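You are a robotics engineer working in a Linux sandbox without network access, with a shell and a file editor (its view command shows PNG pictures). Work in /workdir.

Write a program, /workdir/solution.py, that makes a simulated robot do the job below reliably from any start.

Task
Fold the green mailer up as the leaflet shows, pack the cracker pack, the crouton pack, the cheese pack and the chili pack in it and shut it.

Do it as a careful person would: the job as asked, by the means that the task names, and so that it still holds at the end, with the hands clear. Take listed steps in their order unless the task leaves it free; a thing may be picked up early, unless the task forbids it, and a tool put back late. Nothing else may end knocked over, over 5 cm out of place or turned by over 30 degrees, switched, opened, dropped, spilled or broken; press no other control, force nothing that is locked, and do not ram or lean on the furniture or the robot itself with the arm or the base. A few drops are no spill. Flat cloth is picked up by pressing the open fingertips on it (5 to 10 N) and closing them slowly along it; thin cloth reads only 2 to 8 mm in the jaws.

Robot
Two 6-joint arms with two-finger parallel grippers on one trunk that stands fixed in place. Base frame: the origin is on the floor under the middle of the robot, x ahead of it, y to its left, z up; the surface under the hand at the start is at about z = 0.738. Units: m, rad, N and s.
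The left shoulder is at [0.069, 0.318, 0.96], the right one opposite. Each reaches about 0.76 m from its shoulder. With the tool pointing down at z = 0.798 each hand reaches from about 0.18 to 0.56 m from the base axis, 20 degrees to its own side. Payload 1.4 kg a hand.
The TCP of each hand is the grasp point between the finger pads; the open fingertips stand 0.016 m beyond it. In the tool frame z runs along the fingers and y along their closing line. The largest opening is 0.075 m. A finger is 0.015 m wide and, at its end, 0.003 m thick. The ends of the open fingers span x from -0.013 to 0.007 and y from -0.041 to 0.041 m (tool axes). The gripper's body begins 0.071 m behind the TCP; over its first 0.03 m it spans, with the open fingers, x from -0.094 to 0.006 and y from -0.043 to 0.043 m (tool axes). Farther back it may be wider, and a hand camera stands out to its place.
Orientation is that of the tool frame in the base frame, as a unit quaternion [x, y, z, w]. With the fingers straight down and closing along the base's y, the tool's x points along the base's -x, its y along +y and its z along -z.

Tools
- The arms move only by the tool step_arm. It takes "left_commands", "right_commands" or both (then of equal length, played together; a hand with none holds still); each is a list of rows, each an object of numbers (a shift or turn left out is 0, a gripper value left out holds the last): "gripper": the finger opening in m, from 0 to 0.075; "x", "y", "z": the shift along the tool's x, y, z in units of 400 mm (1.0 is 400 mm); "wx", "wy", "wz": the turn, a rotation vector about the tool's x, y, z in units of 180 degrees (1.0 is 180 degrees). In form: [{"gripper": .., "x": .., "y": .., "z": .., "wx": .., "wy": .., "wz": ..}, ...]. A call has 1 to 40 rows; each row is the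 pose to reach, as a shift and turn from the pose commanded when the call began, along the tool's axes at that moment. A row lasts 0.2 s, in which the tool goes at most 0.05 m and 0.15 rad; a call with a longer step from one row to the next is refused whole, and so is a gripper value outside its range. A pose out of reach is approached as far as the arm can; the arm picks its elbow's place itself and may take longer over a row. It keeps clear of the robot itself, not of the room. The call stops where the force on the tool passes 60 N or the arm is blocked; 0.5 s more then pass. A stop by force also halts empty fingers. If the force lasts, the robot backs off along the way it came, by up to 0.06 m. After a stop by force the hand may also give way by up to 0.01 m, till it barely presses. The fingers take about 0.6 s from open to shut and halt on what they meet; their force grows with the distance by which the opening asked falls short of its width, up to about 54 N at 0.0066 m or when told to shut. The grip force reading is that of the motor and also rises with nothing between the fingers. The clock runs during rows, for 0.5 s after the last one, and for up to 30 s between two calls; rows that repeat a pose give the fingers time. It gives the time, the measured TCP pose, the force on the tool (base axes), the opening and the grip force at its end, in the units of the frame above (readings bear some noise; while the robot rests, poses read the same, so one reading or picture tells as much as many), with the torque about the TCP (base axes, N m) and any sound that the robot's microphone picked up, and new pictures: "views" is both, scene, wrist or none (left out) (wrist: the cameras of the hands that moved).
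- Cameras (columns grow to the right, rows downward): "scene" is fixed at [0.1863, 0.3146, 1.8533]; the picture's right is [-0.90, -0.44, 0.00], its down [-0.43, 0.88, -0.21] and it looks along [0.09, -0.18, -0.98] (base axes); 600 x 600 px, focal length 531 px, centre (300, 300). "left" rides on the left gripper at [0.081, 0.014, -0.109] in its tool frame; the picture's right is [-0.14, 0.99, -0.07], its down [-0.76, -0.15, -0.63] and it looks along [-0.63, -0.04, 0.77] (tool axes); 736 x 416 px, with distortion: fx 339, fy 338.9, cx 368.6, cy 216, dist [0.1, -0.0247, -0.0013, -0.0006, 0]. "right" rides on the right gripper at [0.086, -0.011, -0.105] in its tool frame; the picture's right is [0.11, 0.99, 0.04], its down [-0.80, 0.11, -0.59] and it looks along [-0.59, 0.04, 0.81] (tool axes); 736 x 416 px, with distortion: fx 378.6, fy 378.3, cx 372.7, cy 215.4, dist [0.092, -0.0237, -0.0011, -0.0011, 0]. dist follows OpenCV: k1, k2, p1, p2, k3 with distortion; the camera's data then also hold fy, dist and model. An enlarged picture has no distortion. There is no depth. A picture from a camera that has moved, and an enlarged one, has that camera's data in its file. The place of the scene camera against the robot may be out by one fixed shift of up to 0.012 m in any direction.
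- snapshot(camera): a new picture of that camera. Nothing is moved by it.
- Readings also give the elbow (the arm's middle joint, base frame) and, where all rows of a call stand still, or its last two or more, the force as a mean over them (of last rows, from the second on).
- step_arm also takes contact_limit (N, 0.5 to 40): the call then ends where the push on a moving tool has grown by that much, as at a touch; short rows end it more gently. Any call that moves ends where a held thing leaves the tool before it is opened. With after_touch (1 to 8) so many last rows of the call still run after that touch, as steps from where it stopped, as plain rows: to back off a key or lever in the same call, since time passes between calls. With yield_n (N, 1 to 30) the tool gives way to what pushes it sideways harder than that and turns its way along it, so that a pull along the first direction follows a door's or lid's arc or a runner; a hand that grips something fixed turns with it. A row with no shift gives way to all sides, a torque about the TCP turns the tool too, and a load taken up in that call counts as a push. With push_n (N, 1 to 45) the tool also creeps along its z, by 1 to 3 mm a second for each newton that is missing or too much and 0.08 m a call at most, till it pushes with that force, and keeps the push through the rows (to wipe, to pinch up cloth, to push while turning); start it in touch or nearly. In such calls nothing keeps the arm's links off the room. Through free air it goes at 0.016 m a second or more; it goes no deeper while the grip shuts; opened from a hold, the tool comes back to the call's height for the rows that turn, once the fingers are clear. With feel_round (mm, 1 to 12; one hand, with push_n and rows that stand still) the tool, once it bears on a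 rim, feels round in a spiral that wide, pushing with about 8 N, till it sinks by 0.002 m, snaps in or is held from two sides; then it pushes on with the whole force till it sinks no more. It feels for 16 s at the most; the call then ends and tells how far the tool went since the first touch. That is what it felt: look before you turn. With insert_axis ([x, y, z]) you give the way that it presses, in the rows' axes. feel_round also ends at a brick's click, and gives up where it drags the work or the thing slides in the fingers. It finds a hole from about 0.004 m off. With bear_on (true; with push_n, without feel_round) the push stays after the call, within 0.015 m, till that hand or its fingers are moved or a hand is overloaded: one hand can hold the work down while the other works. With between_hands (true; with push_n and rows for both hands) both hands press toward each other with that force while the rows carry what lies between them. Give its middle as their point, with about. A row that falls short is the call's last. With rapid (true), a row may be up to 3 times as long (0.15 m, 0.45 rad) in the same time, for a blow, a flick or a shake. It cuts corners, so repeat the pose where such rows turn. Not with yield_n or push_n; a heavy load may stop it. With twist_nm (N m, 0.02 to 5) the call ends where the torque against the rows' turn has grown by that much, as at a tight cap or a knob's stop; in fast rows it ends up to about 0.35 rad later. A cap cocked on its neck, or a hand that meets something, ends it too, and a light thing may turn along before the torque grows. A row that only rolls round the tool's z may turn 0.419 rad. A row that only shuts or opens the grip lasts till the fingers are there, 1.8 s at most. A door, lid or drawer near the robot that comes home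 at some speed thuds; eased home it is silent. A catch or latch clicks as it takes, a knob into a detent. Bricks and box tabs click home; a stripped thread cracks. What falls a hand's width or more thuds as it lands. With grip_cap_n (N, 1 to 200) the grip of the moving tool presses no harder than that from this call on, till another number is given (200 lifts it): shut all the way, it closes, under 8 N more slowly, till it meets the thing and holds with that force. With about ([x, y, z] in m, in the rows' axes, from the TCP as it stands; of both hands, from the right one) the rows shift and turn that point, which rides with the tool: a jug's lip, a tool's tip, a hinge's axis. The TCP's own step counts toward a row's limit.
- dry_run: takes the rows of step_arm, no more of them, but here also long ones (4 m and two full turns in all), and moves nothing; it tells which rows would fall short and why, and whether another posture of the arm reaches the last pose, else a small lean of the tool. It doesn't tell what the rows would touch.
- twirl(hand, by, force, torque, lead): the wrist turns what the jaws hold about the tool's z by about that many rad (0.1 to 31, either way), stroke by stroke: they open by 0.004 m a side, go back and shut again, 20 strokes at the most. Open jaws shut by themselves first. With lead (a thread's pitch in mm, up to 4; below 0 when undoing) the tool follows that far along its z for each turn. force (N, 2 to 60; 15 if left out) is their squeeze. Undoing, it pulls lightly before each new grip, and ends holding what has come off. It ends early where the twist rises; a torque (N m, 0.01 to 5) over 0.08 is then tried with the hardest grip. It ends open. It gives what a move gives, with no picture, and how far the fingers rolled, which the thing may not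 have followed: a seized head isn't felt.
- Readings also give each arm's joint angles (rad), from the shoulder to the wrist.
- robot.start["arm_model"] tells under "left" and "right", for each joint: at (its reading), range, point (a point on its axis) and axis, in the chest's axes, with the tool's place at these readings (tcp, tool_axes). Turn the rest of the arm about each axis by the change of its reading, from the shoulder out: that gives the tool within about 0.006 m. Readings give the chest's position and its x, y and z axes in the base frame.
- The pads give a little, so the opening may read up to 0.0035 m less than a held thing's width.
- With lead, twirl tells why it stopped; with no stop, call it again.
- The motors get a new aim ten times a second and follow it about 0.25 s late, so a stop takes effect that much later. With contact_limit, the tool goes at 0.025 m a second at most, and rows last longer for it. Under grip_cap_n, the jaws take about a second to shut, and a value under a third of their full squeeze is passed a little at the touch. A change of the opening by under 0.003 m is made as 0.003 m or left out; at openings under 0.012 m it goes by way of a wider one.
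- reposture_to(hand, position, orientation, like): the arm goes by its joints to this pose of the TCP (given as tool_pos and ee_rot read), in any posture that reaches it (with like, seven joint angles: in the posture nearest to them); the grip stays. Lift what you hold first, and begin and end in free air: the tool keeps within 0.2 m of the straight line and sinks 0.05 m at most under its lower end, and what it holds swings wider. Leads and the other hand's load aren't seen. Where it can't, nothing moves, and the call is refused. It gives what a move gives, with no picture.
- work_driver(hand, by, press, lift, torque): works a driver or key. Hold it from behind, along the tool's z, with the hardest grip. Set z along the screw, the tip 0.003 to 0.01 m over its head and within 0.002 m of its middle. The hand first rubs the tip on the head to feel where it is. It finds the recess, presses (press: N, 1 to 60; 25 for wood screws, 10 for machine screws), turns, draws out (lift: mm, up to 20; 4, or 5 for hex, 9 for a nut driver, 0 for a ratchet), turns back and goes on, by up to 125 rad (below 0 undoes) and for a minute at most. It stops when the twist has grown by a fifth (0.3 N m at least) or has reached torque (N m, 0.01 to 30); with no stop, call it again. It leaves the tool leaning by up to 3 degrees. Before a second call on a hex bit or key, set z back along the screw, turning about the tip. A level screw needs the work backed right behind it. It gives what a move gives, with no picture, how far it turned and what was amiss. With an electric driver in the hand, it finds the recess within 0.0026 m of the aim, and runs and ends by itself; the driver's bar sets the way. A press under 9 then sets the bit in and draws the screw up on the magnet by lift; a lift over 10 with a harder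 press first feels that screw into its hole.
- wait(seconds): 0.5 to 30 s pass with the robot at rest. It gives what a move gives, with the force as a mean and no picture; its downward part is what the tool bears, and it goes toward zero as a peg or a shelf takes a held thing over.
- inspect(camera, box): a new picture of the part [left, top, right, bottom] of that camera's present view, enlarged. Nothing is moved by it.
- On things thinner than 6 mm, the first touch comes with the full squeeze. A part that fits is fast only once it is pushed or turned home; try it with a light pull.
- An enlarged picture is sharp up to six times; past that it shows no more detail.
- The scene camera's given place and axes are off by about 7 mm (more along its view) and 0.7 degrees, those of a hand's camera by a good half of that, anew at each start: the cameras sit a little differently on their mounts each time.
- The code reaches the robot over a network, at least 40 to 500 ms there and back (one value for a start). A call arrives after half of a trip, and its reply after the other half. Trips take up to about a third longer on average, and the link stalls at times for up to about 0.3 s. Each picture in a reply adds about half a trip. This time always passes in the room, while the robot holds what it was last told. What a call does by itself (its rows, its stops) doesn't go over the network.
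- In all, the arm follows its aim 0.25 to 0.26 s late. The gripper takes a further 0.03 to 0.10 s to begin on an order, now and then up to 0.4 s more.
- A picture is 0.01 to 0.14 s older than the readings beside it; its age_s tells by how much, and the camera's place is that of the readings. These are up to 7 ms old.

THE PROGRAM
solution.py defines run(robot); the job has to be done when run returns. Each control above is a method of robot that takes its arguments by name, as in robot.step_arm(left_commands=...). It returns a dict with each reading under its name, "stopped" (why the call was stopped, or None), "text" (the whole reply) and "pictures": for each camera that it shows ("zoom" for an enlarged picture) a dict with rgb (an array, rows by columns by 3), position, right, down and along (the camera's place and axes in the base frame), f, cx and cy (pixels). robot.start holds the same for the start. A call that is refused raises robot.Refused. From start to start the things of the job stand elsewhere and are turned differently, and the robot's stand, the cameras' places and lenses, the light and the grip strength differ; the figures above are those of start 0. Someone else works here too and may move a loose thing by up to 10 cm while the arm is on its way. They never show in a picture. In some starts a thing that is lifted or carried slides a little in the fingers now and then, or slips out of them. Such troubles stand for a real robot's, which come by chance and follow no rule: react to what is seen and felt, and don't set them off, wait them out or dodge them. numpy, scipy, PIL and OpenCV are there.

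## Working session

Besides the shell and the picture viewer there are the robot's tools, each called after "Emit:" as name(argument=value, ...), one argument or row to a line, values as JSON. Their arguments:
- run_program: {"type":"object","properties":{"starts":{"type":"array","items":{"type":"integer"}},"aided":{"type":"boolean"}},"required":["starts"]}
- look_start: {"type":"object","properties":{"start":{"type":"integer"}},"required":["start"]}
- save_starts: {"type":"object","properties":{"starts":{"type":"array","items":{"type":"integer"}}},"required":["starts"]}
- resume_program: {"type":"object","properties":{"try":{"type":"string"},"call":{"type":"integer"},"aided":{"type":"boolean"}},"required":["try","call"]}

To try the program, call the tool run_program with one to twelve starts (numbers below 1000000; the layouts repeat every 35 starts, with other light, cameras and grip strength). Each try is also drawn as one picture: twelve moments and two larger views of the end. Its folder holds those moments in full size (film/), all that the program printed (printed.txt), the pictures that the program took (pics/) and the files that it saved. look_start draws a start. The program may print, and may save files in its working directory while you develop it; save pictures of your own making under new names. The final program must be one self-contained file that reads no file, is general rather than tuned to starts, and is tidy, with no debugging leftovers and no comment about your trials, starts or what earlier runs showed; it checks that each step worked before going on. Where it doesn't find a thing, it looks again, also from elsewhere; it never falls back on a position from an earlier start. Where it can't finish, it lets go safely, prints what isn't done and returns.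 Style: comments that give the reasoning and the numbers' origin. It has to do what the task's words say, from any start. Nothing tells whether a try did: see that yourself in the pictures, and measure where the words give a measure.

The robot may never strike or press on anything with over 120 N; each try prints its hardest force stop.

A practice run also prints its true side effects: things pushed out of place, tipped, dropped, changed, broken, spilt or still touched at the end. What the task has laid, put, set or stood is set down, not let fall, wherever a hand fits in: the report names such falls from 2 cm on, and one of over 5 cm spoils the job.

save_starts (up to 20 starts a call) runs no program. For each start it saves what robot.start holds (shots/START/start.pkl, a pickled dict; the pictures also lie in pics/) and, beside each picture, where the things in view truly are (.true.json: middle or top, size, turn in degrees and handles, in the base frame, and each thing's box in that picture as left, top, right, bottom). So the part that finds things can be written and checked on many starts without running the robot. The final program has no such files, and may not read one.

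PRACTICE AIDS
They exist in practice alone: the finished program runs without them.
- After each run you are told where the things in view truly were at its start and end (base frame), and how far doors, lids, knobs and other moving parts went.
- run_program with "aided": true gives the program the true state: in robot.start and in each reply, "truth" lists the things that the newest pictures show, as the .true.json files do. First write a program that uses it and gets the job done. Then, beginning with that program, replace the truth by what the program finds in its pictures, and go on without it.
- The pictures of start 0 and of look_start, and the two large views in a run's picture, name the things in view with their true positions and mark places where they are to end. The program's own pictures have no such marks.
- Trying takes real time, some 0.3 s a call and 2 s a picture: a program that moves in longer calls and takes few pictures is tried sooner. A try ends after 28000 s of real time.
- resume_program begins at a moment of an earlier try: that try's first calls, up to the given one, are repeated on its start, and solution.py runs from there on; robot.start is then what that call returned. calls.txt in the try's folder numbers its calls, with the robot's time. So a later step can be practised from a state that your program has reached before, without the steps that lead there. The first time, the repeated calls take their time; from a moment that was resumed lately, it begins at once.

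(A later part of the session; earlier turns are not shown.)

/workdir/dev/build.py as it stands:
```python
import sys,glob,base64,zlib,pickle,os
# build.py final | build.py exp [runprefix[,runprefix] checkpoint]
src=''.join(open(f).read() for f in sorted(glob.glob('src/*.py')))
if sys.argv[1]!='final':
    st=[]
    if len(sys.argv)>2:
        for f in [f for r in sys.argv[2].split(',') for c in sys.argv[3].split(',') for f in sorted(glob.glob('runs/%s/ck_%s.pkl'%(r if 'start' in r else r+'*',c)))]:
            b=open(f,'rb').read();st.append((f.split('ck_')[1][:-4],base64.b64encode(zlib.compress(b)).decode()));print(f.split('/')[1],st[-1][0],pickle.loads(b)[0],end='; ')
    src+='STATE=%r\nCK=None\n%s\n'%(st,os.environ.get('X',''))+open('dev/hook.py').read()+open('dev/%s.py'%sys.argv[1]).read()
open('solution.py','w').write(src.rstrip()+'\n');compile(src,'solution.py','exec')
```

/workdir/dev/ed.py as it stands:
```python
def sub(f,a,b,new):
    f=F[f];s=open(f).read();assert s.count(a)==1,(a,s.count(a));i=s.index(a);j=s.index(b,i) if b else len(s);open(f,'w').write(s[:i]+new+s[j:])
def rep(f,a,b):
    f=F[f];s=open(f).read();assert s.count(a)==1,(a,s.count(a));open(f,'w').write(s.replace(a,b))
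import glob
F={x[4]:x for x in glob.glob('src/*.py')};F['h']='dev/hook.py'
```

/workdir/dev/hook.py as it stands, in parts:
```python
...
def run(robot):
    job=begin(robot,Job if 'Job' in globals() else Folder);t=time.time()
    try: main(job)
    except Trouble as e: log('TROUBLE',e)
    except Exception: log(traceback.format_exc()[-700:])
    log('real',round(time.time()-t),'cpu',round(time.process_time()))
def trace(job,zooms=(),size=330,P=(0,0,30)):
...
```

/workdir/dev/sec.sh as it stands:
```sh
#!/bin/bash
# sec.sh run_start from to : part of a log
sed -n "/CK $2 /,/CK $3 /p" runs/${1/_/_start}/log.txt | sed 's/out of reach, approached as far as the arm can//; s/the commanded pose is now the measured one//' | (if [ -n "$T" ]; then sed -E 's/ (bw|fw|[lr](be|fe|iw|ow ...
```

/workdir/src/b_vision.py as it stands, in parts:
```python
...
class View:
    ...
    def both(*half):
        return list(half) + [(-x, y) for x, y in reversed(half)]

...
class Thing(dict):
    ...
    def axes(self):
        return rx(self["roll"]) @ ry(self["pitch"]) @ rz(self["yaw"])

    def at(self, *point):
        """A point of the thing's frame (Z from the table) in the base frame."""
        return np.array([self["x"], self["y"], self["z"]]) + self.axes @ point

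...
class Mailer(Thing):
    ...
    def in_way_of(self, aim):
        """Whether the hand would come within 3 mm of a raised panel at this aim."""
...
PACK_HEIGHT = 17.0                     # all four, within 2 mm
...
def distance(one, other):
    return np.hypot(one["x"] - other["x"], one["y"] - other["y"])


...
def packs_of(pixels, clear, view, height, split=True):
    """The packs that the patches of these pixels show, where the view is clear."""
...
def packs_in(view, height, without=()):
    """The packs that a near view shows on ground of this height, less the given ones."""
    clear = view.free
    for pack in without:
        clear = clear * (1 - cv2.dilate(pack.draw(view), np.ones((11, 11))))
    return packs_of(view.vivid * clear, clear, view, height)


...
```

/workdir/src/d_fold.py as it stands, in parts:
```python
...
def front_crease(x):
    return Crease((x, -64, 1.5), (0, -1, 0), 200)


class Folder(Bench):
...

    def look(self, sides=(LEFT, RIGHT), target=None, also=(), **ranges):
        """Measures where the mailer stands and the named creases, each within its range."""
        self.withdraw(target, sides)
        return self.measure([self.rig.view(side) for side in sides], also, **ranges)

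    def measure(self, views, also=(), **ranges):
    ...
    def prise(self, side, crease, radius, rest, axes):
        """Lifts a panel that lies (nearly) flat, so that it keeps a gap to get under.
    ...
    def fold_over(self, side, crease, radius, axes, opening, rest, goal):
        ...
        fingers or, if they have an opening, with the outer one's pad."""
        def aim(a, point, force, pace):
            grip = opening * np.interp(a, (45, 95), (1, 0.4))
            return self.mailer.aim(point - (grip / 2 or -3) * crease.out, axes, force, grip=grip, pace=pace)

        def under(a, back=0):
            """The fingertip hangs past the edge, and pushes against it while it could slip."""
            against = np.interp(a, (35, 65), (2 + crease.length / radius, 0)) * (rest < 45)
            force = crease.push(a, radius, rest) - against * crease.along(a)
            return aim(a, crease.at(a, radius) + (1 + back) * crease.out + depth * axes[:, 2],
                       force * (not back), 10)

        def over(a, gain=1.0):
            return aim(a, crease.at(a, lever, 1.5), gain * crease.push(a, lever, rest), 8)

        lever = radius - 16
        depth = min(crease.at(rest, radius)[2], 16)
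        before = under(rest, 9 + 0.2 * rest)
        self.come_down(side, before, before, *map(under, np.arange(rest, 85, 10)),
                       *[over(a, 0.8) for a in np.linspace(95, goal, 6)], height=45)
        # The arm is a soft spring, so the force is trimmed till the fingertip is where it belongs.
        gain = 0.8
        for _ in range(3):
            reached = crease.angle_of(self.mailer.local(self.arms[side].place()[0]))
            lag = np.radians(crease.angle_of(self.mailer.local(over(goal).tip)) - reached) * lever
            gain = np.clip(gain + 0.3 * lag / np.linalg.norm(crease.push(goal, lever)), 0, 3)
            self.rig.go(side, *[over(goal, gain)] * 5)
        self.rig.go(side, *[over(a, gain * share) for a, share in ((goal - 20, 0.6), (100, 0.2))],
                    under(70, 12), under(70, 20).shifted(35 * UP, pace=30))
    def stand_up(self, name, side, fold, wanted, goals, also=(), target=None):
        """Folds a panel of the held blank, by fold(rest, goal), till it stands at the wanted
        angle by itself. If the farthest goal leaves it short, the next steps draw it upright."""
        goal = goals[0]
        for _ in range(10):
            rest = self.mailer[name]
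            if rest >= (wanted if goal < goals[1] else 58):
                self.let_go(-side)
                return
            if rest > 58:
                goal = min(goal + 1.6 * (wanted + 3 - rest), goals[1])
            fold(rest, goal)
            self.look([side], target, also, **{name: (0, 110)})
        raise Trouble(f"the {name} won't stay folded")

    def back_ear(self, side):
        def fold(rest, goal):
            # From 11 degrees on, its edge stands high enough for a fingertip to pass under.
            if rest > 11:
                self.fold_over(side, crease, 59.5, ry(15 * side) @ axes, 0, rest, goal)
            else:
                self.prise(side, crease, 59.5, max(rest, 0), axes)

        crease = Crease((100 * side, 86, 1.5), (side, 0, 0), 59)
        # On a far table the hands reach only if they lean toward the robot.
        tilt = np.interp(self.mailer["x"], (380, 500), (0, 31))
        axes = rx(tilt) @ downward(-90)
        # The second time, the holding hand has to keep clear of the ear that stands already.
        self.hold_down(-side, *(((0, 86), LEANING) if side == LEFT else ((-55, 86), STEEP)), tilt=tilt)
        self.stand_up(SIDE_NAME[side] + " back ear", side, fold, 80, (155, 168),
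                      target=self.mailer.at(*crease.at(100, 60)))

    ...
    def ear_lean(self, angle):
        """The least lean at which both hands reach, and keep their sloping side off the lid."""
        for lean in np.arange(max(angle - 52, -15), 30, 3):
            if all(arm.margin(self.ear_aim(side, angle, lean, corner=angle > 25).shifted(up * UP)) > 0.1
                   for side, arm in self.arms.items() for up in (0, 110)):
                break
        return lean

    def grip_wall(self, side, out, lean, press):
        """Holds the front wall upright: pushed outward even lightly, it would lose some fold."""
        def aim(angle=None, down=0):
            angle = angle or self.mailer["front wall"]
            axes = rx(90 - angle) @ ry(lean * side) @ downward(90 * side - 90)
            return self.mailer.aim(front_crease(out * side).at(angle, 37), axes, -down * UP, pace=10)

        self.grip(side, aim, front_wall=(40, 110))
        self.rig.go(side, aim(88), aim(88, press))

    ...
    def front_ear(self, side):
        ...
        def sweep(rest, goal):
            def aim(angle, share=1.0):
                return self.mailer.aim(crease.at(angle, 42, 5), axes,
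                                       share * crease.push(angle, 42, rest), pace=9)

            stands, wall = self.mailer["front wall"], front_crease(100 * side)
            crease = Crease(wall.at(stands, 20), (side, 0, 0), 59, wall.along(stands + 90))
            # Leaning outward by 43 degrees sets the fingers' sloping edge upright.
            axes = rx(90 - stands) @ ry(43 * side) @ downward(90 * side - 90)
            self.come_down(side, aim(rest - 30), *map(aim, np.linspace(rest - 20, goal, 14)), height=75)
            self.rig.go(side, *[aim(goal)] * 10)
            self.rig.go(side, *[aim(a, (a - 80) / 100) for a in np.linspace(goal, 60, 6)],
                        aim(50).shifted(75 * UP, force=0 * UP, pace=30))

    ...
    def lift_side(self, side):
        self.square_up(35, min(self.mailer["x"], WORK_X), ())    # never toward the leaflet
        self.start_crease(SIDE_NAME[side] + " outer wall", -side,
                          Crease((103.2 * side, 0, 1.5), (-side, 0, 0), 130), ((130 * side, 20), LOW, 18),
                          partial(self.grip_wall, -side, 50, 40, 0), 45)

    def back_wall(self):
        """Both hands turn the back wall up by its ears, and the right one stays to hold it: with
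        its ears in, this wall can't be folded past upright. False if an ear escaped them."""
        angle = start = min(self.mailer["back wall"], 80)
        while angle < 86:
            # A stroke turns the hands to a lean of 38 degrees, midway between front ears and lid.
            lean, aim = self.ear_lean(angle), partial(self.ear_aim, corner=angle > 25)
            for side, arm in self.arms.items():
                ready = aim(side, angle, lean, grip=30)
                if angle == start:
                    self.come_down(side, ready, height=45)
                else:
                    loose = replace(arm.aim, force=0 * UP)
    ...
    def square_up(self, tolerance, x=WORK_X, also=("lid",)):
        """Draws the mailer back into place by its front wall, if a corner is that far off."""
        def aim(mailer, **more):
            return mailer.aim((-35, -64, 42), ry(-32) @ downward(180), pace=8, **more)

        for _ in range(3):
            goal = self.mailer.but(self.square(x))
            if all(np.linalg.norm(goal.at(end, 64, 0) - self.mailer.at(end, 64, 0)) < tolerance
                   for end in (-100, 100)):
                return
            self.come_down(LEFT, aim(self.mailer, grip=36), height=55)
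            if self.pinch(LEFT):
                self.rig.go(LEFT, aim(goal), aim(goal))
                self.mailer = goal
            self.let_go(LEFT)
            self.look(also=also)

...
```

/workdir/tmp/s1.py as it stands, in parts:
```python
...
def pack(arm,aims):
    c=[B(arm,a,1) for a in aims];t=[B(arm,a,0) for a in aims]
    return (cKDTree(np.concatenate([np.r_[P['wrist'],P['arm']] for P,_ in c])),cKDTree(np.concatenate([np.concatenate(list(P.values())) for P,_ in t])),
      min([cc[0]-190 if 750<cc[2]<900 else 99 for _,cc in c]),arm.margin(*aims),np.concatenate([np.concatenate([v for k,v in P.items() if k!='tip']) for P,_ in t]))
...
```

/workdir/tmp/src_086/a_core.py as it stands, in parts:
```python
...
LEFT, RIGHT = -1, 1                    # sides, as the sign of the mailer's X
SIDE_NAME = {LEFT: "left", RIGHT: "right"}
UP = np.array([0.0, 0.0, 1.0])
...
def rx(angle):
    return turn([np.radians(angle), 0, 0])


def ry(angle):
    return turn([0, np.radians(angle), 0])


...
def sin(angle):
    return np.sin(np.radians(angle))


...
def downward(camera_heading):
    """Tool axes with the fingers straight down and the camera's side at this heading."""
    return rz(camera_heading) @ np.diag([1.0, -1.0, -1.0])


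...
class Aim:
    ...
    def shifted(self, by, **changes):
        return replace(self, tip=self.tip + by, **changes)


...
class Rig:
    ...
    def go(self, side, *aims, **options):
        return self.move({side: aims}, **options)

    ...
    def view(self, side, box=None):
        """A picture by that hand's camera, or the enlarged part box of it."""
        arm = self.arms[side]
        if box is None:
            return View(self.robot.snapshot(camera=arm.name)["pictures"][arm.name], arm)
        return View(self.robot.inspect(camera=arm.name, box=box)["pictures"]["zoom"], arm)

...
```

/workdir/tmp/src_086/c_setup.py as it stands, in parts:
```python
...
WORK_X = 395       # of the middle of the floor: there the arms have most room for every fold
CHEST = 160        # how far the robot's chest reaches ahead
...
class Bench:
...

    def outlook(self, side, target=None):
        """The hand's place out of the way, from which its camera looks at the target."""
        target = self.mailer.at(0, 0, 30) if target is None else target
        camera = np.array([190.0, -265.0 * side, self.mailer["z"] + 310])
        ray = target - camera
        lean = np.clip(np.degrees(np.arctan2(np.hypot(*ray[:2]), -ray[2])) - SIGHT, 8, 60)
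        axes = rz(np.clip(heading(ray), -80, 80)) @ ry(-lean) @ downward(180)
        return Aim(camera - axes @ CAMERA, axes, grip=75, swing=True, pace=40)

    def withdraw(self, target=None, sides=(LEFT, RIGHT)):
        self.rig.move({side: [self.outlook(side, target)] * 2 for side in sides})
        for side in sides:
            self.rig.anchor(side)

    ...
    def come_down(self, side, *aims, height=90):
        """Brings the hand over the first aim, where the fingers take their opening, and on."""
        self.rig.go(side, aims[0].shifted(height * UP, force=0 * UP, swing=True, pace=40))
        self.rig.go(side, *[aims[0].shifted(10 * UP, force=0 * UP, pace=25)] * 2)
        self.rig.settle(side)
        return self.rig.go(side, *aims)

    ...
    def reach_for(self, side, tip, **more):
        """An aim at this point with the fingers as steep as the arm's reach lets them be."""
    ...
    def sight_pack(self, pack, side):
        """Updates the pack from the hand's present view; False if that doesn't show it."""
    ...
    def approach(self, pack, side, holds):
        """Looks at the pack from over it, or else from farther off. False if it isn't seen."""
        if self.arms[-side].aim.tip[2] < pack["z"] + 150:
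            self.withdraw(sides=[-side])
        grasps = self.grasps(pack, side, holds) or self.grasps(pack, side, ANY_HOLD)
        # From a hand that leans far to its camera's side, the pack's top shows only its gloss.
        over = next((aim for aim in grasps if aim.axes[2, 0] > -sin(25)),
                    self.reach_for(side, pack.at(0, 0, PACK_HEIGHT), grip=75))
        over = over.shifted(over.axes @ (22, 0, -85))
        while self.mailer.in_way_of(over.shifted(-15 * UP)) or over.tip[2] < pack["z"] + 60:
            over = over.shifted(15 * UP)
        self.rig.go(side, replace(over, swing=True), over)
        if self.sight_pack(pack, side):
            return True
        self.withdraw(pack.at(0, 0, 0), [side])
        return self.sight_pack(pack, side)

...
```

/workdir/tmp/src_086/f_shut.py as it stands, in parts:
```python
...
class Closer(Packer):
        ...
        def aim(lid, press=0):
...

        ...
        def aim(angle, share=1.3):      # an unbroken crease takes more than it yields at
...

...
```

```bash
cd /workdir; python3 - <<'E'
exec(open('dev/ed.py').read())
rep('b','''    return packs_of(view.vivid * clear, clear, view, height)
''','''    packs, pale = (packs_of(pixels * clear, clear, view, height) for pixels in (view.vivid, view.tinted))
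    return packs + [seen for seen in pale if all(distance(seen, pack) > 35 for pack in packs)]
''')
sub('c','''        over = next((aim for aim in grasps if''','''        self.withdraw(pack.at(0, 0, 0), [side])''','''        for aim in [aim for aim in grasps if aim.axes[2, 0] > -sin(25)] + [
                self.reach_for(side, pack.at(0, 0, PACK_HEIGHT), grip=75)]:
            over = aim.shifted(aim.axes @ (22, 0, -85))
            while self.mailer.in_way_of(over.shifted(-15 * UP)) or over.tip[2] < pack["z"] + 60:
                over = over.shifted(15 * UP)
            self.rig.go(side, replace(over, swing=True), over)
            if self.sight_pack(pack, side):
                return True
''')
rep('c','''    def outlook(self, side, target=None):
        """The hand's place out of the way, from which its camera looks at the target."""
        target = self.mailer.at(0, 0, 30) if target is None else target
        camera = np.array([190.0, -265.0 * side, self.mailer["z"] + 310])
''','''    def outlook(self, side, target=None, y=None):
        """The hand's place out of the way, from which its camera looks at the target."""
        target = self.mailer.at(0, 0, 30) if target is None else target
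        camera = np.array([190.0, -265.0 * side if y is None else y, self.mailer["z"] + 310])
''')
rep('d','''    def look(self, sides=(LEFT, RIGHT), target=None, also=(), **ranges):
        """Measures where the mailer stands and the named creases, each within its range."""
        self.withdraw(target, sides)
        return self.measure([self.rig.view(side) for side in sides], also, **ranges)
''','''    def look(self, sides=(LEFT, RIGHT), target=None, also=(), earlier=(), **ranges):
        """Measures where the mailer stands and the named creases, each within its range."""
        self.withdraw(target, sides)
        return self.measure([*earlier, *map(self.rig.view, sides)], also, **ranges)
''')
rep('d','''            fold(rest, goal)
            self.look([side], target, also, **{name: (0, 110)})''','''            self.look([side], target, also, fold(rest, goal) or (), **{name: (0, 110)})''')
rep('d','''                self.prise(side, crease, 59.5, max(rest, 0), axes)

''','''                self.prise(side, crease, 59.5, max(rest, 0), axes)
            # Only a camera inside the crease's line sees the upright ear against the table.
            inside = self.mailer.at(80 * side, 190 - self.mailer["x"], 0)[1]
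            self.rig.go(side, *[self.outlook(side, target, inside)] * 2)
            return [self.rig.view(side)]

''')
rep('d','''        axes = rx(tilt) @ downward(-90)
        # The second time''','''        axes, target = rx(tilt) @ downward(-90), self.mailer.at(*crease.at(100, 60))
        # The second time''')
rep('d','''        self.stand_up(SIDE_NAME[side] + " back ear", side, fold, 80, (155, 168),
                      target=self.mailer.at(*crease.at(100, 60)))''','''        self.stand_up(SIDE_NAME[side] + " back ear", side, fold, 80, (155, 168), target=target)''')
rep('d','''        for lean in np.arange(max(angle - 52, -15), 30, 3):''','''        for lean in np.arange(np.clip(angle - 52, -15, 29), 30, 3):''')
rep('d','''        while angle < 86:''','''        while angle < 83:''')
rep('d','''        self.grip(side, aim, front_wall=(40, 110))''','''        self.grip(side, aim, 25, front_wall=(30, 110))''')
rep('d','''self.come_down(side, aim(rest - 30), *map(aim, np.linspace(rest - 20, goal, 14)), height=75)''','''self.come_down(side, *map(aim, np.linspace(rest - 24, goal, 15)), height=75)''')
rep('d','''        self.square_up(35, min(self.mailer["x"], WORK_X), ())    # never toward the leaflet''','''        self.square_up(35, min(self.mailer["x"], WORK_X), ("front wall",))   # never toward the leaflet''')
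rep('d','''            return mailer.aim((-35, -64, 42), ry(-32) @ downward(180), pace=8, **more)''','''            angle = mailer["front wall"]
            return mailer.aim(front_crease(-35).at(angle, 41), rx(90 - angle) @ ry(-32) @ downward(180),
                              pace=8, **more)''')
sub('d','''        def aim(a, point, force, pace):''','''        def under(a, back=0):''','''        def aim(a, point, force, pace):
            grip, tipped = opening * np.interp(a, (45, 95), (1, 0.4)), rx(np.interp(a, (25, 55), (-tilt, 0)))
            return self.mailer.aim(point - (grip / 2 or -3) * tipped @ crease.out, tipped @ axes, force,
                                   grip=grip, pace=pace)

''')
sub('d','''        lever = radius - 16
''','''        # The arm is a soft spring, so''','''        # Where the edge lies under 55 mm from the robot's chest, the hand tilts away from that.
        tilt = np.clip((CHEST + 55 - self.mailer.at(*crease.at(rest, radius))[0]) / 1.5, 0, 9)
        lever = radius - 16
        depth = min(crease.at(rest, radius)[2] - (opening + 20) * sin(tilt), 16)
        before = under(rest, 9 + 0.2 * rest - tilt / 2)
        if not self.come_down(side, before, before, *map(under, np.arange(rest, 85, 10)),
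                              *[over(a, 0.8) for a in np.linspace(95, goal, 6)], height=45):
            return
''')
rep('h',"""'cpu',round(time.process_time()))""","""'cpu',round(time.process_time()),'MB',__import__('resource').getrusage(0).ru_maxrss//1024)""")
E
grep -n "self.look(" src/*.py | grep -v "also=\|look()\|look(\[[-a-zA-Z]*\])" ; cat src/f_shut.py; for s in 35 37 39 40 45; do grep '   P ' runs/086_start$s/log.txt | cut -c1-200; done
```

```text
src/d_fold.py:115:            self.look([side], **ranges)
src/d_fold.py:203:            self.look([side], target, also, fold(rest, goal) or (), **{name: (0, 110)})
src/d_fold.py:262:            self.look(**{name: (0, 50)})
src/d_fold.py:332:        self.look([LEFT], back_wall=(40, 95), front_wall=(70, 95))
src/f_shut.py:59:            self.look([LEFT], lid=(0, 70))
src/f_shut.py:64:            self.look(lid=(0, 40), left_lid_wing=(30, 90), right_lid_wing=(30, 90))
src/f_shut.py:84:        self.look([RIGHT], lid=(50, 85))
src/f_shut.py:99:        self.look([LEFT], lid=(60, 92))
# ---------------------------------------------------------------- shutting

RIM = 66.0                             # the height of the tray's walls
HINGE = Crease((0, 64, 64.6), UP, 184, np.array([0.0, -1.0, 0.0]))      # of the lid
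SHUT_X = 460       # any nearer, the hands that turn the lid would bring their cameras to the chest


def flap_edge(lid, flap):
    """The middle of the tuck flap's free edge at these angles."""
    return HINGE.at(lid, 124.6) + 58 * HINGE.along(lid + flap)


def flat_on(lean):
    """Axes of the left hand that turn its fingers' flat side to the tray, leaning off it."""
    return rx(lean) @ ry(-35) @ downward(180)


class Closer(Packer):
    """Shuts the lid with its wings and its tuck flap inside. The right hand holds the mailer,
    and the left one works near it, or the mailer would swivel."""

    def wing_aim(self, side, wing, lid, press=0, **more):
        """The aim that grips a wing by its corner. The hand stands 38 degrees off the crease, which
        its sloping side must not cross, and leans 77 at most, or its camera meets the table."""
        folded = rx(lid) @ rz(-side * wing)
        axes = folded @ ry(min(38, 77 - lid) * side) @ downward(90 * side - 90)
        tip = HINGE.centre + (92.2 * side, 0, 0) + folded @ (40 * side, 0, 90) + axes @ (3, 0, 10)
        return self.mailer.aim(tip, axes, -press * UP, pace=6, **more)

    def take_wing(self, side):
        name = SIDE_NAME[side] + " lid wing"
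        self.grip(side, lambda: self.wing_aim(side, self.mailer[name], self.mailer["lid"]),
                  lid=(0, 40), **{name: (0, 90)})
        return self.mailer[name]

    def leave_wing(self, side):
        eased = Aim(*self.arms[side].place(), pace=8)
        self.rig.go(side, eased, replace(eased, grip=20))
        self.rig.go(side, *[eased.shifted(self.mailer.axes @ by, grip=20) for by in (
            (0, -32, 10), (50 * side, -32, 15), (110 * side, -20, 70))])

    def wings_in(self):
        """Both hands fold the wings and by them bring the lid half down, where they enter the
        tray. The right one stays, as the lid would spring up again."""
        def both(*rows, **options):
            self.rig.move({side: [self.wing_aim(side, max(wing, start[side]), *row) for wing, *row in rows]
                           for side in self.arms}, **options)

        for _ in range(3):
            self.square_up(20)
            start = {side: self.take_wing(side) for side in (RIGHT, LEFT)}
            both(*[(wing, 0, 0.5) for wing in np.linspace(0, 95, 9)])
            self.mailer.update({"left lid wing": 89, "right lid wing": 89}, **self.square(SHUT_X))
            both((95, 0), (95, 0, 1), (95, 10, 2), (95, 20, 2), (95, 30, 3))
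            # For the last of the way the grip is light, so that the wings can turn in it.
            both((95, 30, 3), (94, 40, 4), *[(92, 52, 5)] * 10, grip_cap_n=5)
            self.pinch(RIGHT)
            self.leave_wing(LEFT)
            self.look([LEFT], lid=(0, 70))
            # A wing that comes down on a wall stops the lid before 30 degrees.
            if self.mailer["lid"] > 36:
                return
            self.leave_wing(RIGHT)
            self.look(lid=(0, 40), left_lid_wing=(30, 90), right_lid_wing=(30, 90))
        raise Trouble("the lid's wings won't enter the tray")

    def lid_aim(self, lid, press, x=60):
        """The right fingertips bear on the lid. Pushing straight down they would slide off it,
        and square to it they would shove the mailer away; so they push in between."""
        return self.mailer.aim(HINGE.at(lid, 98, 2) + (x, 0, 0), ry(40) @ downward(-90),
                               press * HINGE.along(150 + lid / 3), pace=5)

    def lower_lid(self):
        """Half open, the lid is too steep to be pressed on. So the left hand draws it down by
        its flap, and only then hands it over to the right fingertips."""
        def aim(lid, press=0):
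            slope = lid - max(lid - 46, 0) * 0.3      # a flap bent ahead would tip the mailer
            tip = HINGE.at(lid, 124.6) + 30 * HINGE.along(slope) + (-45, 0, 0)
            return self.mailer.aim(tip, rx(slope) @ ry(-25) @ downward(180), -press * UP, pace=6)

        self.grip(LEFT, lambda: aim(self.mailer["lid"] - 2), 52, lid=(30, 70))
        self.leave_wing(RIGHT)
        self.rig.go(LEFT, *[aim(lid, 3) for lid in np.linspace(self.mailer["lid"], 70, 4)])
        self.look([RIGHT], lid=(50, 85))
        self.come_down(RIGHT, *[self.lid_aim(self.mailer["lid"] - 2, f) for f in (0, 3, 3)], height=75)
        loose = Aim(*self.arms[LEFT].place(), pace=10)
        self.rig.go(LEFT, loose, replace(loose, grip=50), loose.shifted(-52 * loose.axes[:, 2], grip=50),
                    loose.shifted(self.mailer.axes @ (-100, -45, 60), grip=50, pace=25))

    def bend_flap(self):
        """The right hand presses the lid home, and the left one bends the flap down over the
        front wall, which breaks its crease."""
        def aim(angle, share=1.3):      # an unbroken crease takes more than it yields at
            return self.mailer.aim(edge.at(angle, 40, 4), flat_on(10), share * edge.push(angle, 40), pace=6)

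        edge = Crease((35, -65.5, 64), (0, -1, 0), 175, -UP)
        self.rig.go(RIGHT, *[self.lid_aim(a, 4) for a in np.linspace(self.mailer["lid"], 88, 4)],
                    *[self.lid_aim(90, 20)] * 3)
        self.look([LEFT], lid=(60, 92))
        self.come_down(LEFT, aim(-18), height=60)
        self.braced(LEFT, *map(aim, np.linspace(0, 60, 6)), aim(60), aim(60), aim(40, 0.4), aim(0))
        self.rig.go(LEFT, aim(-18).shifted(self.mailer.axes @ (-80, -40, 70), pace=20))
        self.withdraw(sides=[LEFT])
        self.rig.go(RIGHT, self.lid_aim(88, 3), self.lid_aim(72, 1), self.lid_aim(55, 0))
        self.let_go(RIGHT)

    def flap_seen(self, sides=(LEFT, RIGHT)):
        """Where the flap's edge is. From the sides, lid and flap show in profile."""
        self.rig.move({side: [self.mailer.aim((200 * side, -80, 150), ry(25 * side) @ downward(90 * side - 90),
                                              grip=75, swing=True, pace=40)] * 2 for side in sides})
        self.measure([self.rig.view(side) for side in sides], lid=(35, 95), tuck_flap=(4, 112))
        return flap_edge(self.mailer["lid"], self.mailer["tuck flap"])

    def raise_lid(self):
        """Lifts the lid by the flap's edge, which leans on the side of the left fingers."""
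        def aim(lid, push, back=0):
            _, y, z = flap_edge(lid, self.mailer["tuck flap"])
            return self.mailer.aim((38, y + 2 - back, max(z - 24, 10)), flat_on(30), (0, push, push / 2), pace=6)

        lids = [lid for lid in np.arange(self.mailer["lid"], 40, -2)
                if flap_edge(lid, self.mailer["tuck flap"])[2] < 128]
        self.come_down(LEFT, aim(lids[0], 0, 42), height=90)
        self.braced(LEFT, aim(lids[0], 0, 6), *map(aim, lids, np.linspace(2.5, 1, len(lids))))
        self.lift_off(LEFT, self.mailer.axes @ (-60, -55, 60))

    def shoehorn(self):
        """Folds the flap under by its edge, with the side of the left fingers, and sets these just
        inside the front wall, where they will guide it down."""
        def aim(y, z, lean, push, lift=0.0):
            return self.mailer.aim((38, y, z), flat_on(lean), (0, push, lift), pace=5)

        _, y, z = flap_edge(self.mailer["lid"], self.mailer["tuck flap"]) - (0, 4, 16)
        self.come_down(LEFT, aim(y - 18, z, 0, 0), height=70)
        # The crease yields at 3.7 N square to the flap's edge; end on, it takes more at first.
        push = 3.4
        self.braced(LEFT, aim(y, z, 0, 2), aim(y + 8, z - 2, 0, 5.5, -1), aim(-78, 82, 10, 4.2))
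        for _ in range(4):
            self.braced(LEFT, *[aim(-50, 78, 17, push, 0.3)] * 2)
            lag = -50 - self.mailer.local(self.arms[LEFT].place()[0])[1]
            if lag < 2.5:
                break
            push += min(0.25 * lag, 2)
        self.braced(LEFT, aim(-50, 60, 17, push, -0.5), *[aim(-51, 48, 17, push - 1, -1.5)] * 2,
                    *[aim(-55, 48, 22, 0, -1)] * 3)
        self.lift_off(RIGHT, self.mailer.axes @ (40, 0, 100))

    def tuck_in(self, edge):
        rim = self.mailer.aim((99, 0, RIM), ry(40) @ downward(-90), pace=10)
        self.rig.go(RIGHT, rim.shifted(rim.axes @ (0, 0, -70), swing=True, pace=40))
        self.come_down(RIGHT, *[replace(rim, force=-f * UP) for f in (0, 3, 25)], height=12)
        # The lid has to rise as the flap is pushed under it. For that the flap's edge must stand
        # 35 mm higher than the lid's crease, and the wings' friction may keep it lower.
        for _ in range(3):
            if edge[2] < 100:
                self.raise_lid()
                edge = self.flap_seen([LEFT])
        self.shoehorn()
        # At 72 degrees the flap is 20 mm down in the tray, and the fingers must make room.
        self.come_down(RIGHT, *[self.lid_aim(*row) for row in (
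            (56, 0), (62, 4), (68, 6), (72, 7), (72, 7))], height=45)
        horn = self.arms[LEFT].aim
        self.rig.go(LEFT, horn.shifted(self.mailer.axes @ (0, -12, 40), force=2 * UP),
                    horn.shifted(self.mailer.axes @ (-70, -35, 90), pace=25))
        self.rig.go(RIGHT, self.lid_aim(82, 7), *[self.lid_aim(90, 9)] * 3)
        self.let_go(RIGHT)

    def shut(self):
        self.wings_in()
        self.lower_lid()
        self.bend_flap()
        pressed = False
        for _ in range(7):
            edge = self.flap_seen()
            if edge[1] < -72 or edge[2] > RIM - 10:         # not in the tray
                self.tuck_in(edge)
                pressed = False
            elif pressed and self.mailer["lid"] > 87:
                self.withdraw()
                return
            else:
                self.come_down(RIGHT, *[self.lid_aim(a, f, 0) for a, f in (
                    (78, 0), (88, 4), (90, 15), (90, 15))], height=50)
                self.let_go(RIGHT)
                pressed = True
        raise Trouble("the lid won't stay shut")


# ---------------------------------------------------------------- the job

class Job(Closer):
    def steps(self):
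        return [("finding the mailer and the packs", self.survey),
                ("laying the mailer out", self.lay_out),
                ("folding the mailer up", self.fold_tray),
                ("packing the four packs", self.pack_up),
                ("shutting the lid", self.shut)]

    def give_up(self):
        """Puts back what is held and takes the hands away, as far as they can still be moved."""
        for side in self.arms:
            with suppress(Trouble, self.rig.robot.Refused):
                if self.load and self.load[0] == side:
                    home = self.load[1]
                    self.rig.go(side, self.arms[side].aim.shifted(80 * UP), home.shifted(80 * UP, swing=True))
                    self.set_down(side, home, 75)
                self.let_go(side)


def run(robot):
    job = Job(robot)
    steps = job.steps()
    for done, (_, step) in enumerate(steps):
        try:
            step()
        except (Trouble, robot.Refused) as trouble:
            job.give_up()
            print(f"Stopped, as {trouble}. Not done: {', '.join(what for what, _ in steps[done:])}.")
            return
    print("The mailer is folded, packed and shut.")
   P 626  che[-35 -32  11] -0 t0 chi[ 37 -23  11] 5 t0 cra[-46  24  12] 3 t0 cro[40 28 12] -0 t0
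   P 767  che[-33 -26   9] -1 t0 chi[ 42 -29   8] -2 t0 cra[-43  24  10] 0 t0 cro[47 22 10] -1 t0
   P 738  che[ 26 -23  11] 3 t0 chi[-50 -21  10] 2 t0 cra[-52  30  11] 1 t0 cro[27 32 11] 1 t0
   P 731  che[ 38 -10  10] 0 t0 chi[-34 -12   9] -1 t0 cra[-44  40  11] 0 t0 cro[54 39 11] -1 t0
   P 691  che[-50 -21  14] 1 t0 chi[ 23 -22  13] 1 t0 cra[-49  27  14] 1 t0 cro[31 31 14] 0 t0
```

```bash
cd /workdir; python3 - <<'E'
exec(open('dev/ed.py').read())
rep('d','(opening + 20) * sin(tilt)','opening * sin(tilt)')
rep('d','under 55 mm from','under 60 mm from')
rep('d','CHEST + 55 -','CHEST + 60 -')
E
T=1 bash dev/sec.sh 086_40 packed shut | sed -E 's/ F\[[^]]*\]//' | cut -c1-120 | grep -vE 'pinch|flap_seen' | head -34
```

```text
CK packed #731 t=1200 est(399.4 -1.9 -91.4) d(6.6 -2.1 -1.1 0.4) tilt0 l=?/4 llw=9/0 rlw=9/0 
   P 731  che[ 38 -10  10] 0 t0 chi[-34 -12   9] -1 t0 cra[-44  40  11] 0 t0 cro[54 39 11] -1 t0
 #735 grip:6 r tip[128 60 143] off[-1 0 -1] w36 d(2 7 0) rlw=9
 #741 grip:6 l tip[-127 59 147] off[1 -1 3] w36 d(1 8 0) llw=9 l=4
 #743 both:1 l tip[-89 27 147] off[0 -1 2] w2 d(2 9 0) llw=93 rlw=95
 #744 both:1 l tip[-90 -23 109] off[-1 -16 -7] w2 d(8 -33 3) TILT30 llw=88 rlw=98
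 #745 both:1 l tip[-89 -28 83] off[2 -6 0] w4 d(8 -39 3) TILT14 llw=88 rlw=94
 #747 leave_wing:2 l tip[-90 -29 84] off[-1 -1 2] w20 d(7 -39 3) TILT13 llw=88 rlw=96
 #748 leave_wing:3 l tip[-199 -51 154] off[0 -2 2] w20 d(3 -36 2) TILT14 l=57 rlw=94
LOOK 0.3s #750 t=1240 est(437.5 -11.6 -88.1) d(-13.5 8.6 -1.1 0.1) tilt14 l=56/42 llw=?/89 rlw=94/89 
 #755 grip:6 l tip[-46 -38 184] off[-1 -3 1] w48 d(-9 -13 0) TILT14 llw=88 l=56 rlw=94
 #757 leave_wing:2 r tip[81 -3 87] off[1 1 2] w20 d(-10 -11 0) TILT13 llw=88 l=55 rlw=88 tf=1
   > 758 stopped in row 23 (left hand): the held thing left the tool; 
 #760 move:46 r tip[189 -25 155] off[-1 -1 -1] w20 d(75 -6 1) llw=86 l=40 rlw=86 tf=-1
 #760 leave_wing:3 r tip[189 -25 155] off[-1 -1 -1] w20 d(75 -6 1) llw=86 l=40 rlw=86 tf=-1
 #761 lower_lid:10 l tip[-44 -86 111] off[1 -6 -10] w0 d(75 -6 1) llw=86 rlw=86 tf=-1
LOOK 0.4s #763 t=1264 est(429.7 -84.9 -86.8) d(4.3 -2.1 -1.1 -0.2) tilt0 l=39/38 tf=-1/0 llw=86/89 rlw=?/89 
 #767 lower_lid:12 r tip[60 11 141] off[0 3 -3] w0 d(2 4 -0) TILT1 llw=86 l=39 rlw=86 tf=-1
 #768 lower_lid:14 l tip[-209 -119 174] off[9 0 4] w51 d(2 4 -0) l=39 rlw=86 tf=-1
 #769 bend_flap:7 r tip[61 -25 64] off[1 9 -3] w0 d(2 3 -0) l=88 rlw=89 tf=-1
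LOOK 0.2s #771 t=1284 est(425.3 -91.0 -87.7) d(7.7 4.0 -1.1 0.7) tilt0 l=88/92 tf=-1/0 llw=?/89 rlw=89/89 
 #776 bend_flap:10 l tip[36 -103 85] off[1 0 5] w0 d(-4 8 1) l=88 rlw=89 tf=-1
 #777 bend_flap:11 l tip[35 -107 65] off[0 -1 -3] w0 d(-4 8 1) l=88 rlw=89 tf=14
 #778 bend_flap:12 l tip[-43 -144 147] off[2 -1 -3] w0 d(-4 8 1) l=88 rlw=89 tf=14
 #780 bend_flap:14 r tip[58 -18 121] off[-2 -3 -1] w0 d(-4 8 1) l=88 rlw=89 tf=14
LOOK 1.8s #785 t=1316 est(424.2 -87.5 -86.9) d(8.8 0.5 -1.1 -0.1) tilt0 l=?/91 tf=?/14 llw=89/89 rlw=89/89 
 #786 tuck_in:2 r tip[144 -1 120] off[0 -1 0] w0 d(0 9 -0) llw=89 l=88 rlw=89
 #792 tuck_in:3 r tip[103 0 61] off[4 0 -5] w0 d(0 9 -0) l=88 rlw=88 tf=14
 #798 raise_lid:8 l tip[38 -157 27] off[0 0 2] w0 d(0 9 -0) l=87 rlw=88 tf=14
 #799 raise_lid:9 l tip[38 -107 96] off[0 -1 -4] w0 d(0 9 -0) l=71 rlw=88 tf=12
LOOK 1.0s #802 t=1345 est(425.2 -90.4 -87.5) d(7.8 3.4 -1.1 0.5) tilt0 l=71/74 tf=13/12 llw=?/89 rlw=88/89 
 #808 shoehorn:7 l tip[41 -133 92] off[3 3 6] w0 d(-3 8 1) l=71 rlw=88 tf=13
 #809 shoehorn:10 l tip[38 -101 78] off[0 -23 -4] w0 d(-3 9 1) l=72 rlw=88 tf=39
 #810 shoehorn:12 l tip[39 -55 79] off[1 -5 1] w0 d(-3 9 1) l=54 rlw=88 tf=97
```

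View /workdir/runs/086_start40/ov_750_look.jpg

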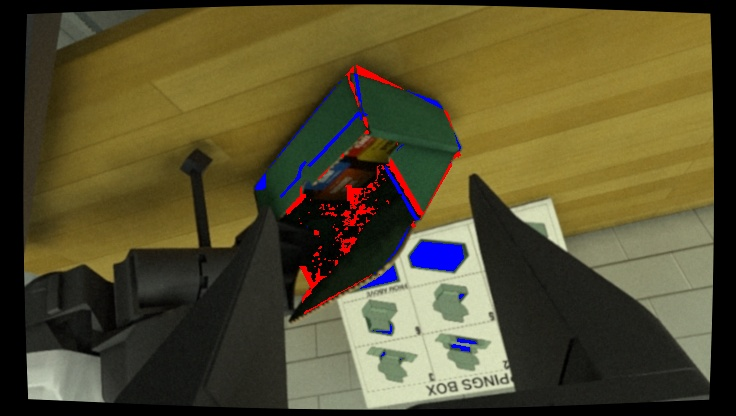

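```bash
cd /workdir; grep -h '^table' runs/086_start40/log.txt | cut -c1-70; for d in runs/0{70,82,83,84,85,86}_start*; do grep 'both:1' $d/log.txt 2>/dev/null | sed -n 2p | sed "s/^/${d#runs/}/" | cut -c1-130; done
```

```text
table yaw -23 edge 223 leaflet 675 goal 380 0 -90 packs [array([653., 
070_start11 #648 both:1 l tip[-91 -8 115] off[-1 -1 -1] w2 F[-0.3 -2. -0.5] d(-4 -1 0) lfe=90 liw=89 llw=95 low=90 lwt=90 rfe=90 r
070_start15 #583 both:1 l tip[-89 -9 114] off[0 -1 -2] w2 F[-0.3 -0.7 -2. ] d(4 2 0) lfe=90 liw=88 llw=93 low=90 lwt=91 rfe=90 riw
070_start16 #568 both:1 l tip[-88 -6 118] off[1 1 2] w2 F[0. -0.4 -2. ] d(-15 1 2) lfe=90 liw=88 llw=95 low=90 lwt=91 rfe=90 riw=8
070_start6 #593 both:1 l tip[-88 -9 115] off[1 -1 -2] w2 F[-0.1 0.7 -2.9] d(-7 -1 0) TILT9 lfe=90 liw=96 llw=95 low=90 lwt=84 rfe=
070_start7 #608 both:1 l tip[-89 -9 114] off[0 -2 -2] w2 F[-0.2 0.2 -2.8] d(-9 -18 1) TILT6 lfe=90 liw=89 llw=94 low=90 lwt=90 rfe
083_start7 #609 both:1 l tip[-89 -9 112] off[0 -2 -4] w2 F[-0.3 -0.3 -1.9] d(-8 -25 2) TILT15 lfe=90 liw=89 llw=93 low=90 lwt=90 r
086_start35 #640 both:1 l tip[-89 -7 116] off[0 0 0] w2 F[-0.3 -1.4 -1.5] d(1 -4 1) lfe=90 liw=89 llw=94 low=90 lwt=90 rfe=90 riw=
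086_start37 #780 both:1 l tip[-89 -10 112] off[0 -3 -4] w2 F[-0.4 -0.4 -1.6] d(4 -9 -2) lfe=90 liw=88 llw=96 low=90 lwt=92 rfe=90 
086_start39 #750 both:1 l tip[-90 -9 112] off[-1 -2 -4] w2 F[-0.5 -1.5 -1.6] d(-11 -1 1) lfe=90 liw=89 llw=94 low=90 lwt=91 rfe=90
086_start40 #744 both:1 l tip[-90 -23 109] off[-1 -16 -7] w2 F[1.1 10.1 -5.8] d(8 -33 3) TILT30 lfe=90 liw=88 llw=88 low=90 lwt=91
086_start45 #705 both:1 l tip[-91 -8 118] off[-2 0 2] w2 F[0. -1.3 -1.5] d(-19 -1 1) lfe=90 liw=89 llw=96 low=90 lwt=91 rfe=90 riw
```

```bash
cd /workdir; python3 - <<'E'
exec(open('dev/ed.py').read())
rep('f','''            both(*[(wing, 0, 0.5) for wing in np.linspace(0, 95, 9)])
''','''            # It is lifted a little on the way to its place; dragged by its lid, it would tip over.
            both(*[(wing, 0, 0.5) for wing in np.linspace(0, 95, 9)], (95, 0, -4), (95, 0, -4))
''')
rep('f','''            both((95, 0), (95, 0, 1), (95, 10, 2), (95, 20, 2), (95, 30, 3))''','''            both(*[(95, 0, -4)] * 3, (95, 0, 0), (95, 10, 2), (95, 20, 2), (95, 30, 3))''')
rep('d','''                self.rig.go(LEFT, aim(goal), aim(goal))''','''                self.rig.go(LEFT, aim(self.mailer, force=2 * UP), aim(goal, force=2 * UP), aim(goal))''')
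E
python3 dev/build.py full; cat tmp/t2.py | head -20; cat dev/dry3.py | head -40 | cut -c1-200
(while true; do echo $(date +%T) $(free -m | awk 'NR==2{print $3}') $(ps -eo rss,comm --sort=-rss | awk 'NR>1&&NR<5{printf "%d:%s ",$1/1024,$2}'); sleep 10; done > tmp/mem.txt 2>&1 &) 
```

```text
j=new(460,0,-90,**TRAY,left_lid_wing=89,right_lid_wing=89,lid=88,tuck_flap=16)
L=[(88,16),(66,16)]
def ms(*a,**k):
    j.mailer['lid'],j.mailer['tuck flap']=L.pop(0)
j.measure=ms
j.tuck_in(j.flap_seen())
print('--- wall')
for x in (335,400,470):
  j=new(x,0,-90,front_wall=78,left_front_ear=90,right_front_ear=90,left_back_ear=90,right_back_ear=90,left_outer_wall=18,right_outer_wall=18)
  print(x,[j.ear_lean(a) for a in (0,26,30,50,60)])
j.rig.quiet=False
j=new(395,0,-90,front_wall=78,left_front_ear=90,right_front_ear=90,left_back_ear=90,right_back_ear=90,left_outer_wall=18,right_outer_wall=18)
j.ease_back=lambda *a:0
j.back_wall()
"""dry3.py x 'code': dry-run code on the sources, the mailer at x"""
import glob,sys,os
src=''.join(open(f).read() for f in sorted(glob.glob('src/*.py')));lib=open('dev/drylib.py').read().replace('cc[0]<205','cc[0]<225')
exec(src);exec(lib)
Rig=DryRig
SEQ={}
def look(self,sides=(LEFT,RIGHT),target=None,also=(),**r):
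    for n in r:
        n=n.replace('_',' ')
        if SEQ.get(n): self.mailer[n]=SEQ[n].pop(0)
    self.withdraw(target,sides);return []
Folder.look=look;Folder.measure=lambda *a,**k:[];DryRig.view=lambda *a:None;Packer.held_off=lambda *a:0;Packer.covers_floor=Folder.pinch=Bench.sight_pack=Bench.holds=lambda *a:True
def new(x=380,y=0,yaw=-90,**k):
    global job
    job=Job(Fake());job.fakew=0;job.table=Table.__new__(Table);job.table.ahead=np.array([1.,0,0]);job.table.edge=x-85;job.mailer.update(x=x,y=y,yaw=yaw);job.mailer.update({n.replace('_',' '):v for n,v
TRAY={n:90 for n in PANELS if n not in('floor','lid','tuck flap') and 'wing' not in n}
exec(sys.argv[1] if len(sys.argv)>1 else sys.stdin.read())
```

```bash
cd /workdir; sed -i 's/target=None,also=(),\*\*r/target=None,also=(),earlier=(),**r/' dev/dry3.py; python3 dev/dry3.py '
for x in (318,480):
  print(x);j=new(x,0,-90);SEQ.update({"left back ear":[12,90],"right back ear":[12,90],"front wall":[23,78]})
  j.back_ear(LEFT);j.back_ear(RIGHT);j.front_wall();j.square_up(5,400,("front wall",));j.grip_wall(RIGHT,50,40,0)
' | cut -c1-170 | head -30
```

```text
318
   come_down   r BODY 7@2
   tip_up   l cam~chest 7@7
   lift_off   r BODY 15@0
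   come_down   r BODY 18@2
   come_down  ARMS 18@0 qa 
   come_down  ARMS 8@3 qa l finger~front wall 10@2
   fold_over  ARMS 19@0 qa 
   fold_over  ARMS 21@0 qa 
   lift_off   r BODY 25@0
   square_up   l finger~front wall 1@0
   lift_off   l finger~front wall 1@0
   grip_wall   r finger~front wall 1@0
480
   come_down   l finger~left back ear 12@2
   come_down   r finger~right back ear 11@2
   come_down  ARMS 27@0 qa 
   come_down  ARMS 18@4 qa l finger~front wall 9@2
   fold_over  ARMS 19@0 qa 
   fold_over  ARMS 21@0 qa 
   square_up   l finger~front wall 1@0
   lift_off   l finger~front wall 1@0
   grip_wall   r finger~front wall 1@0
```

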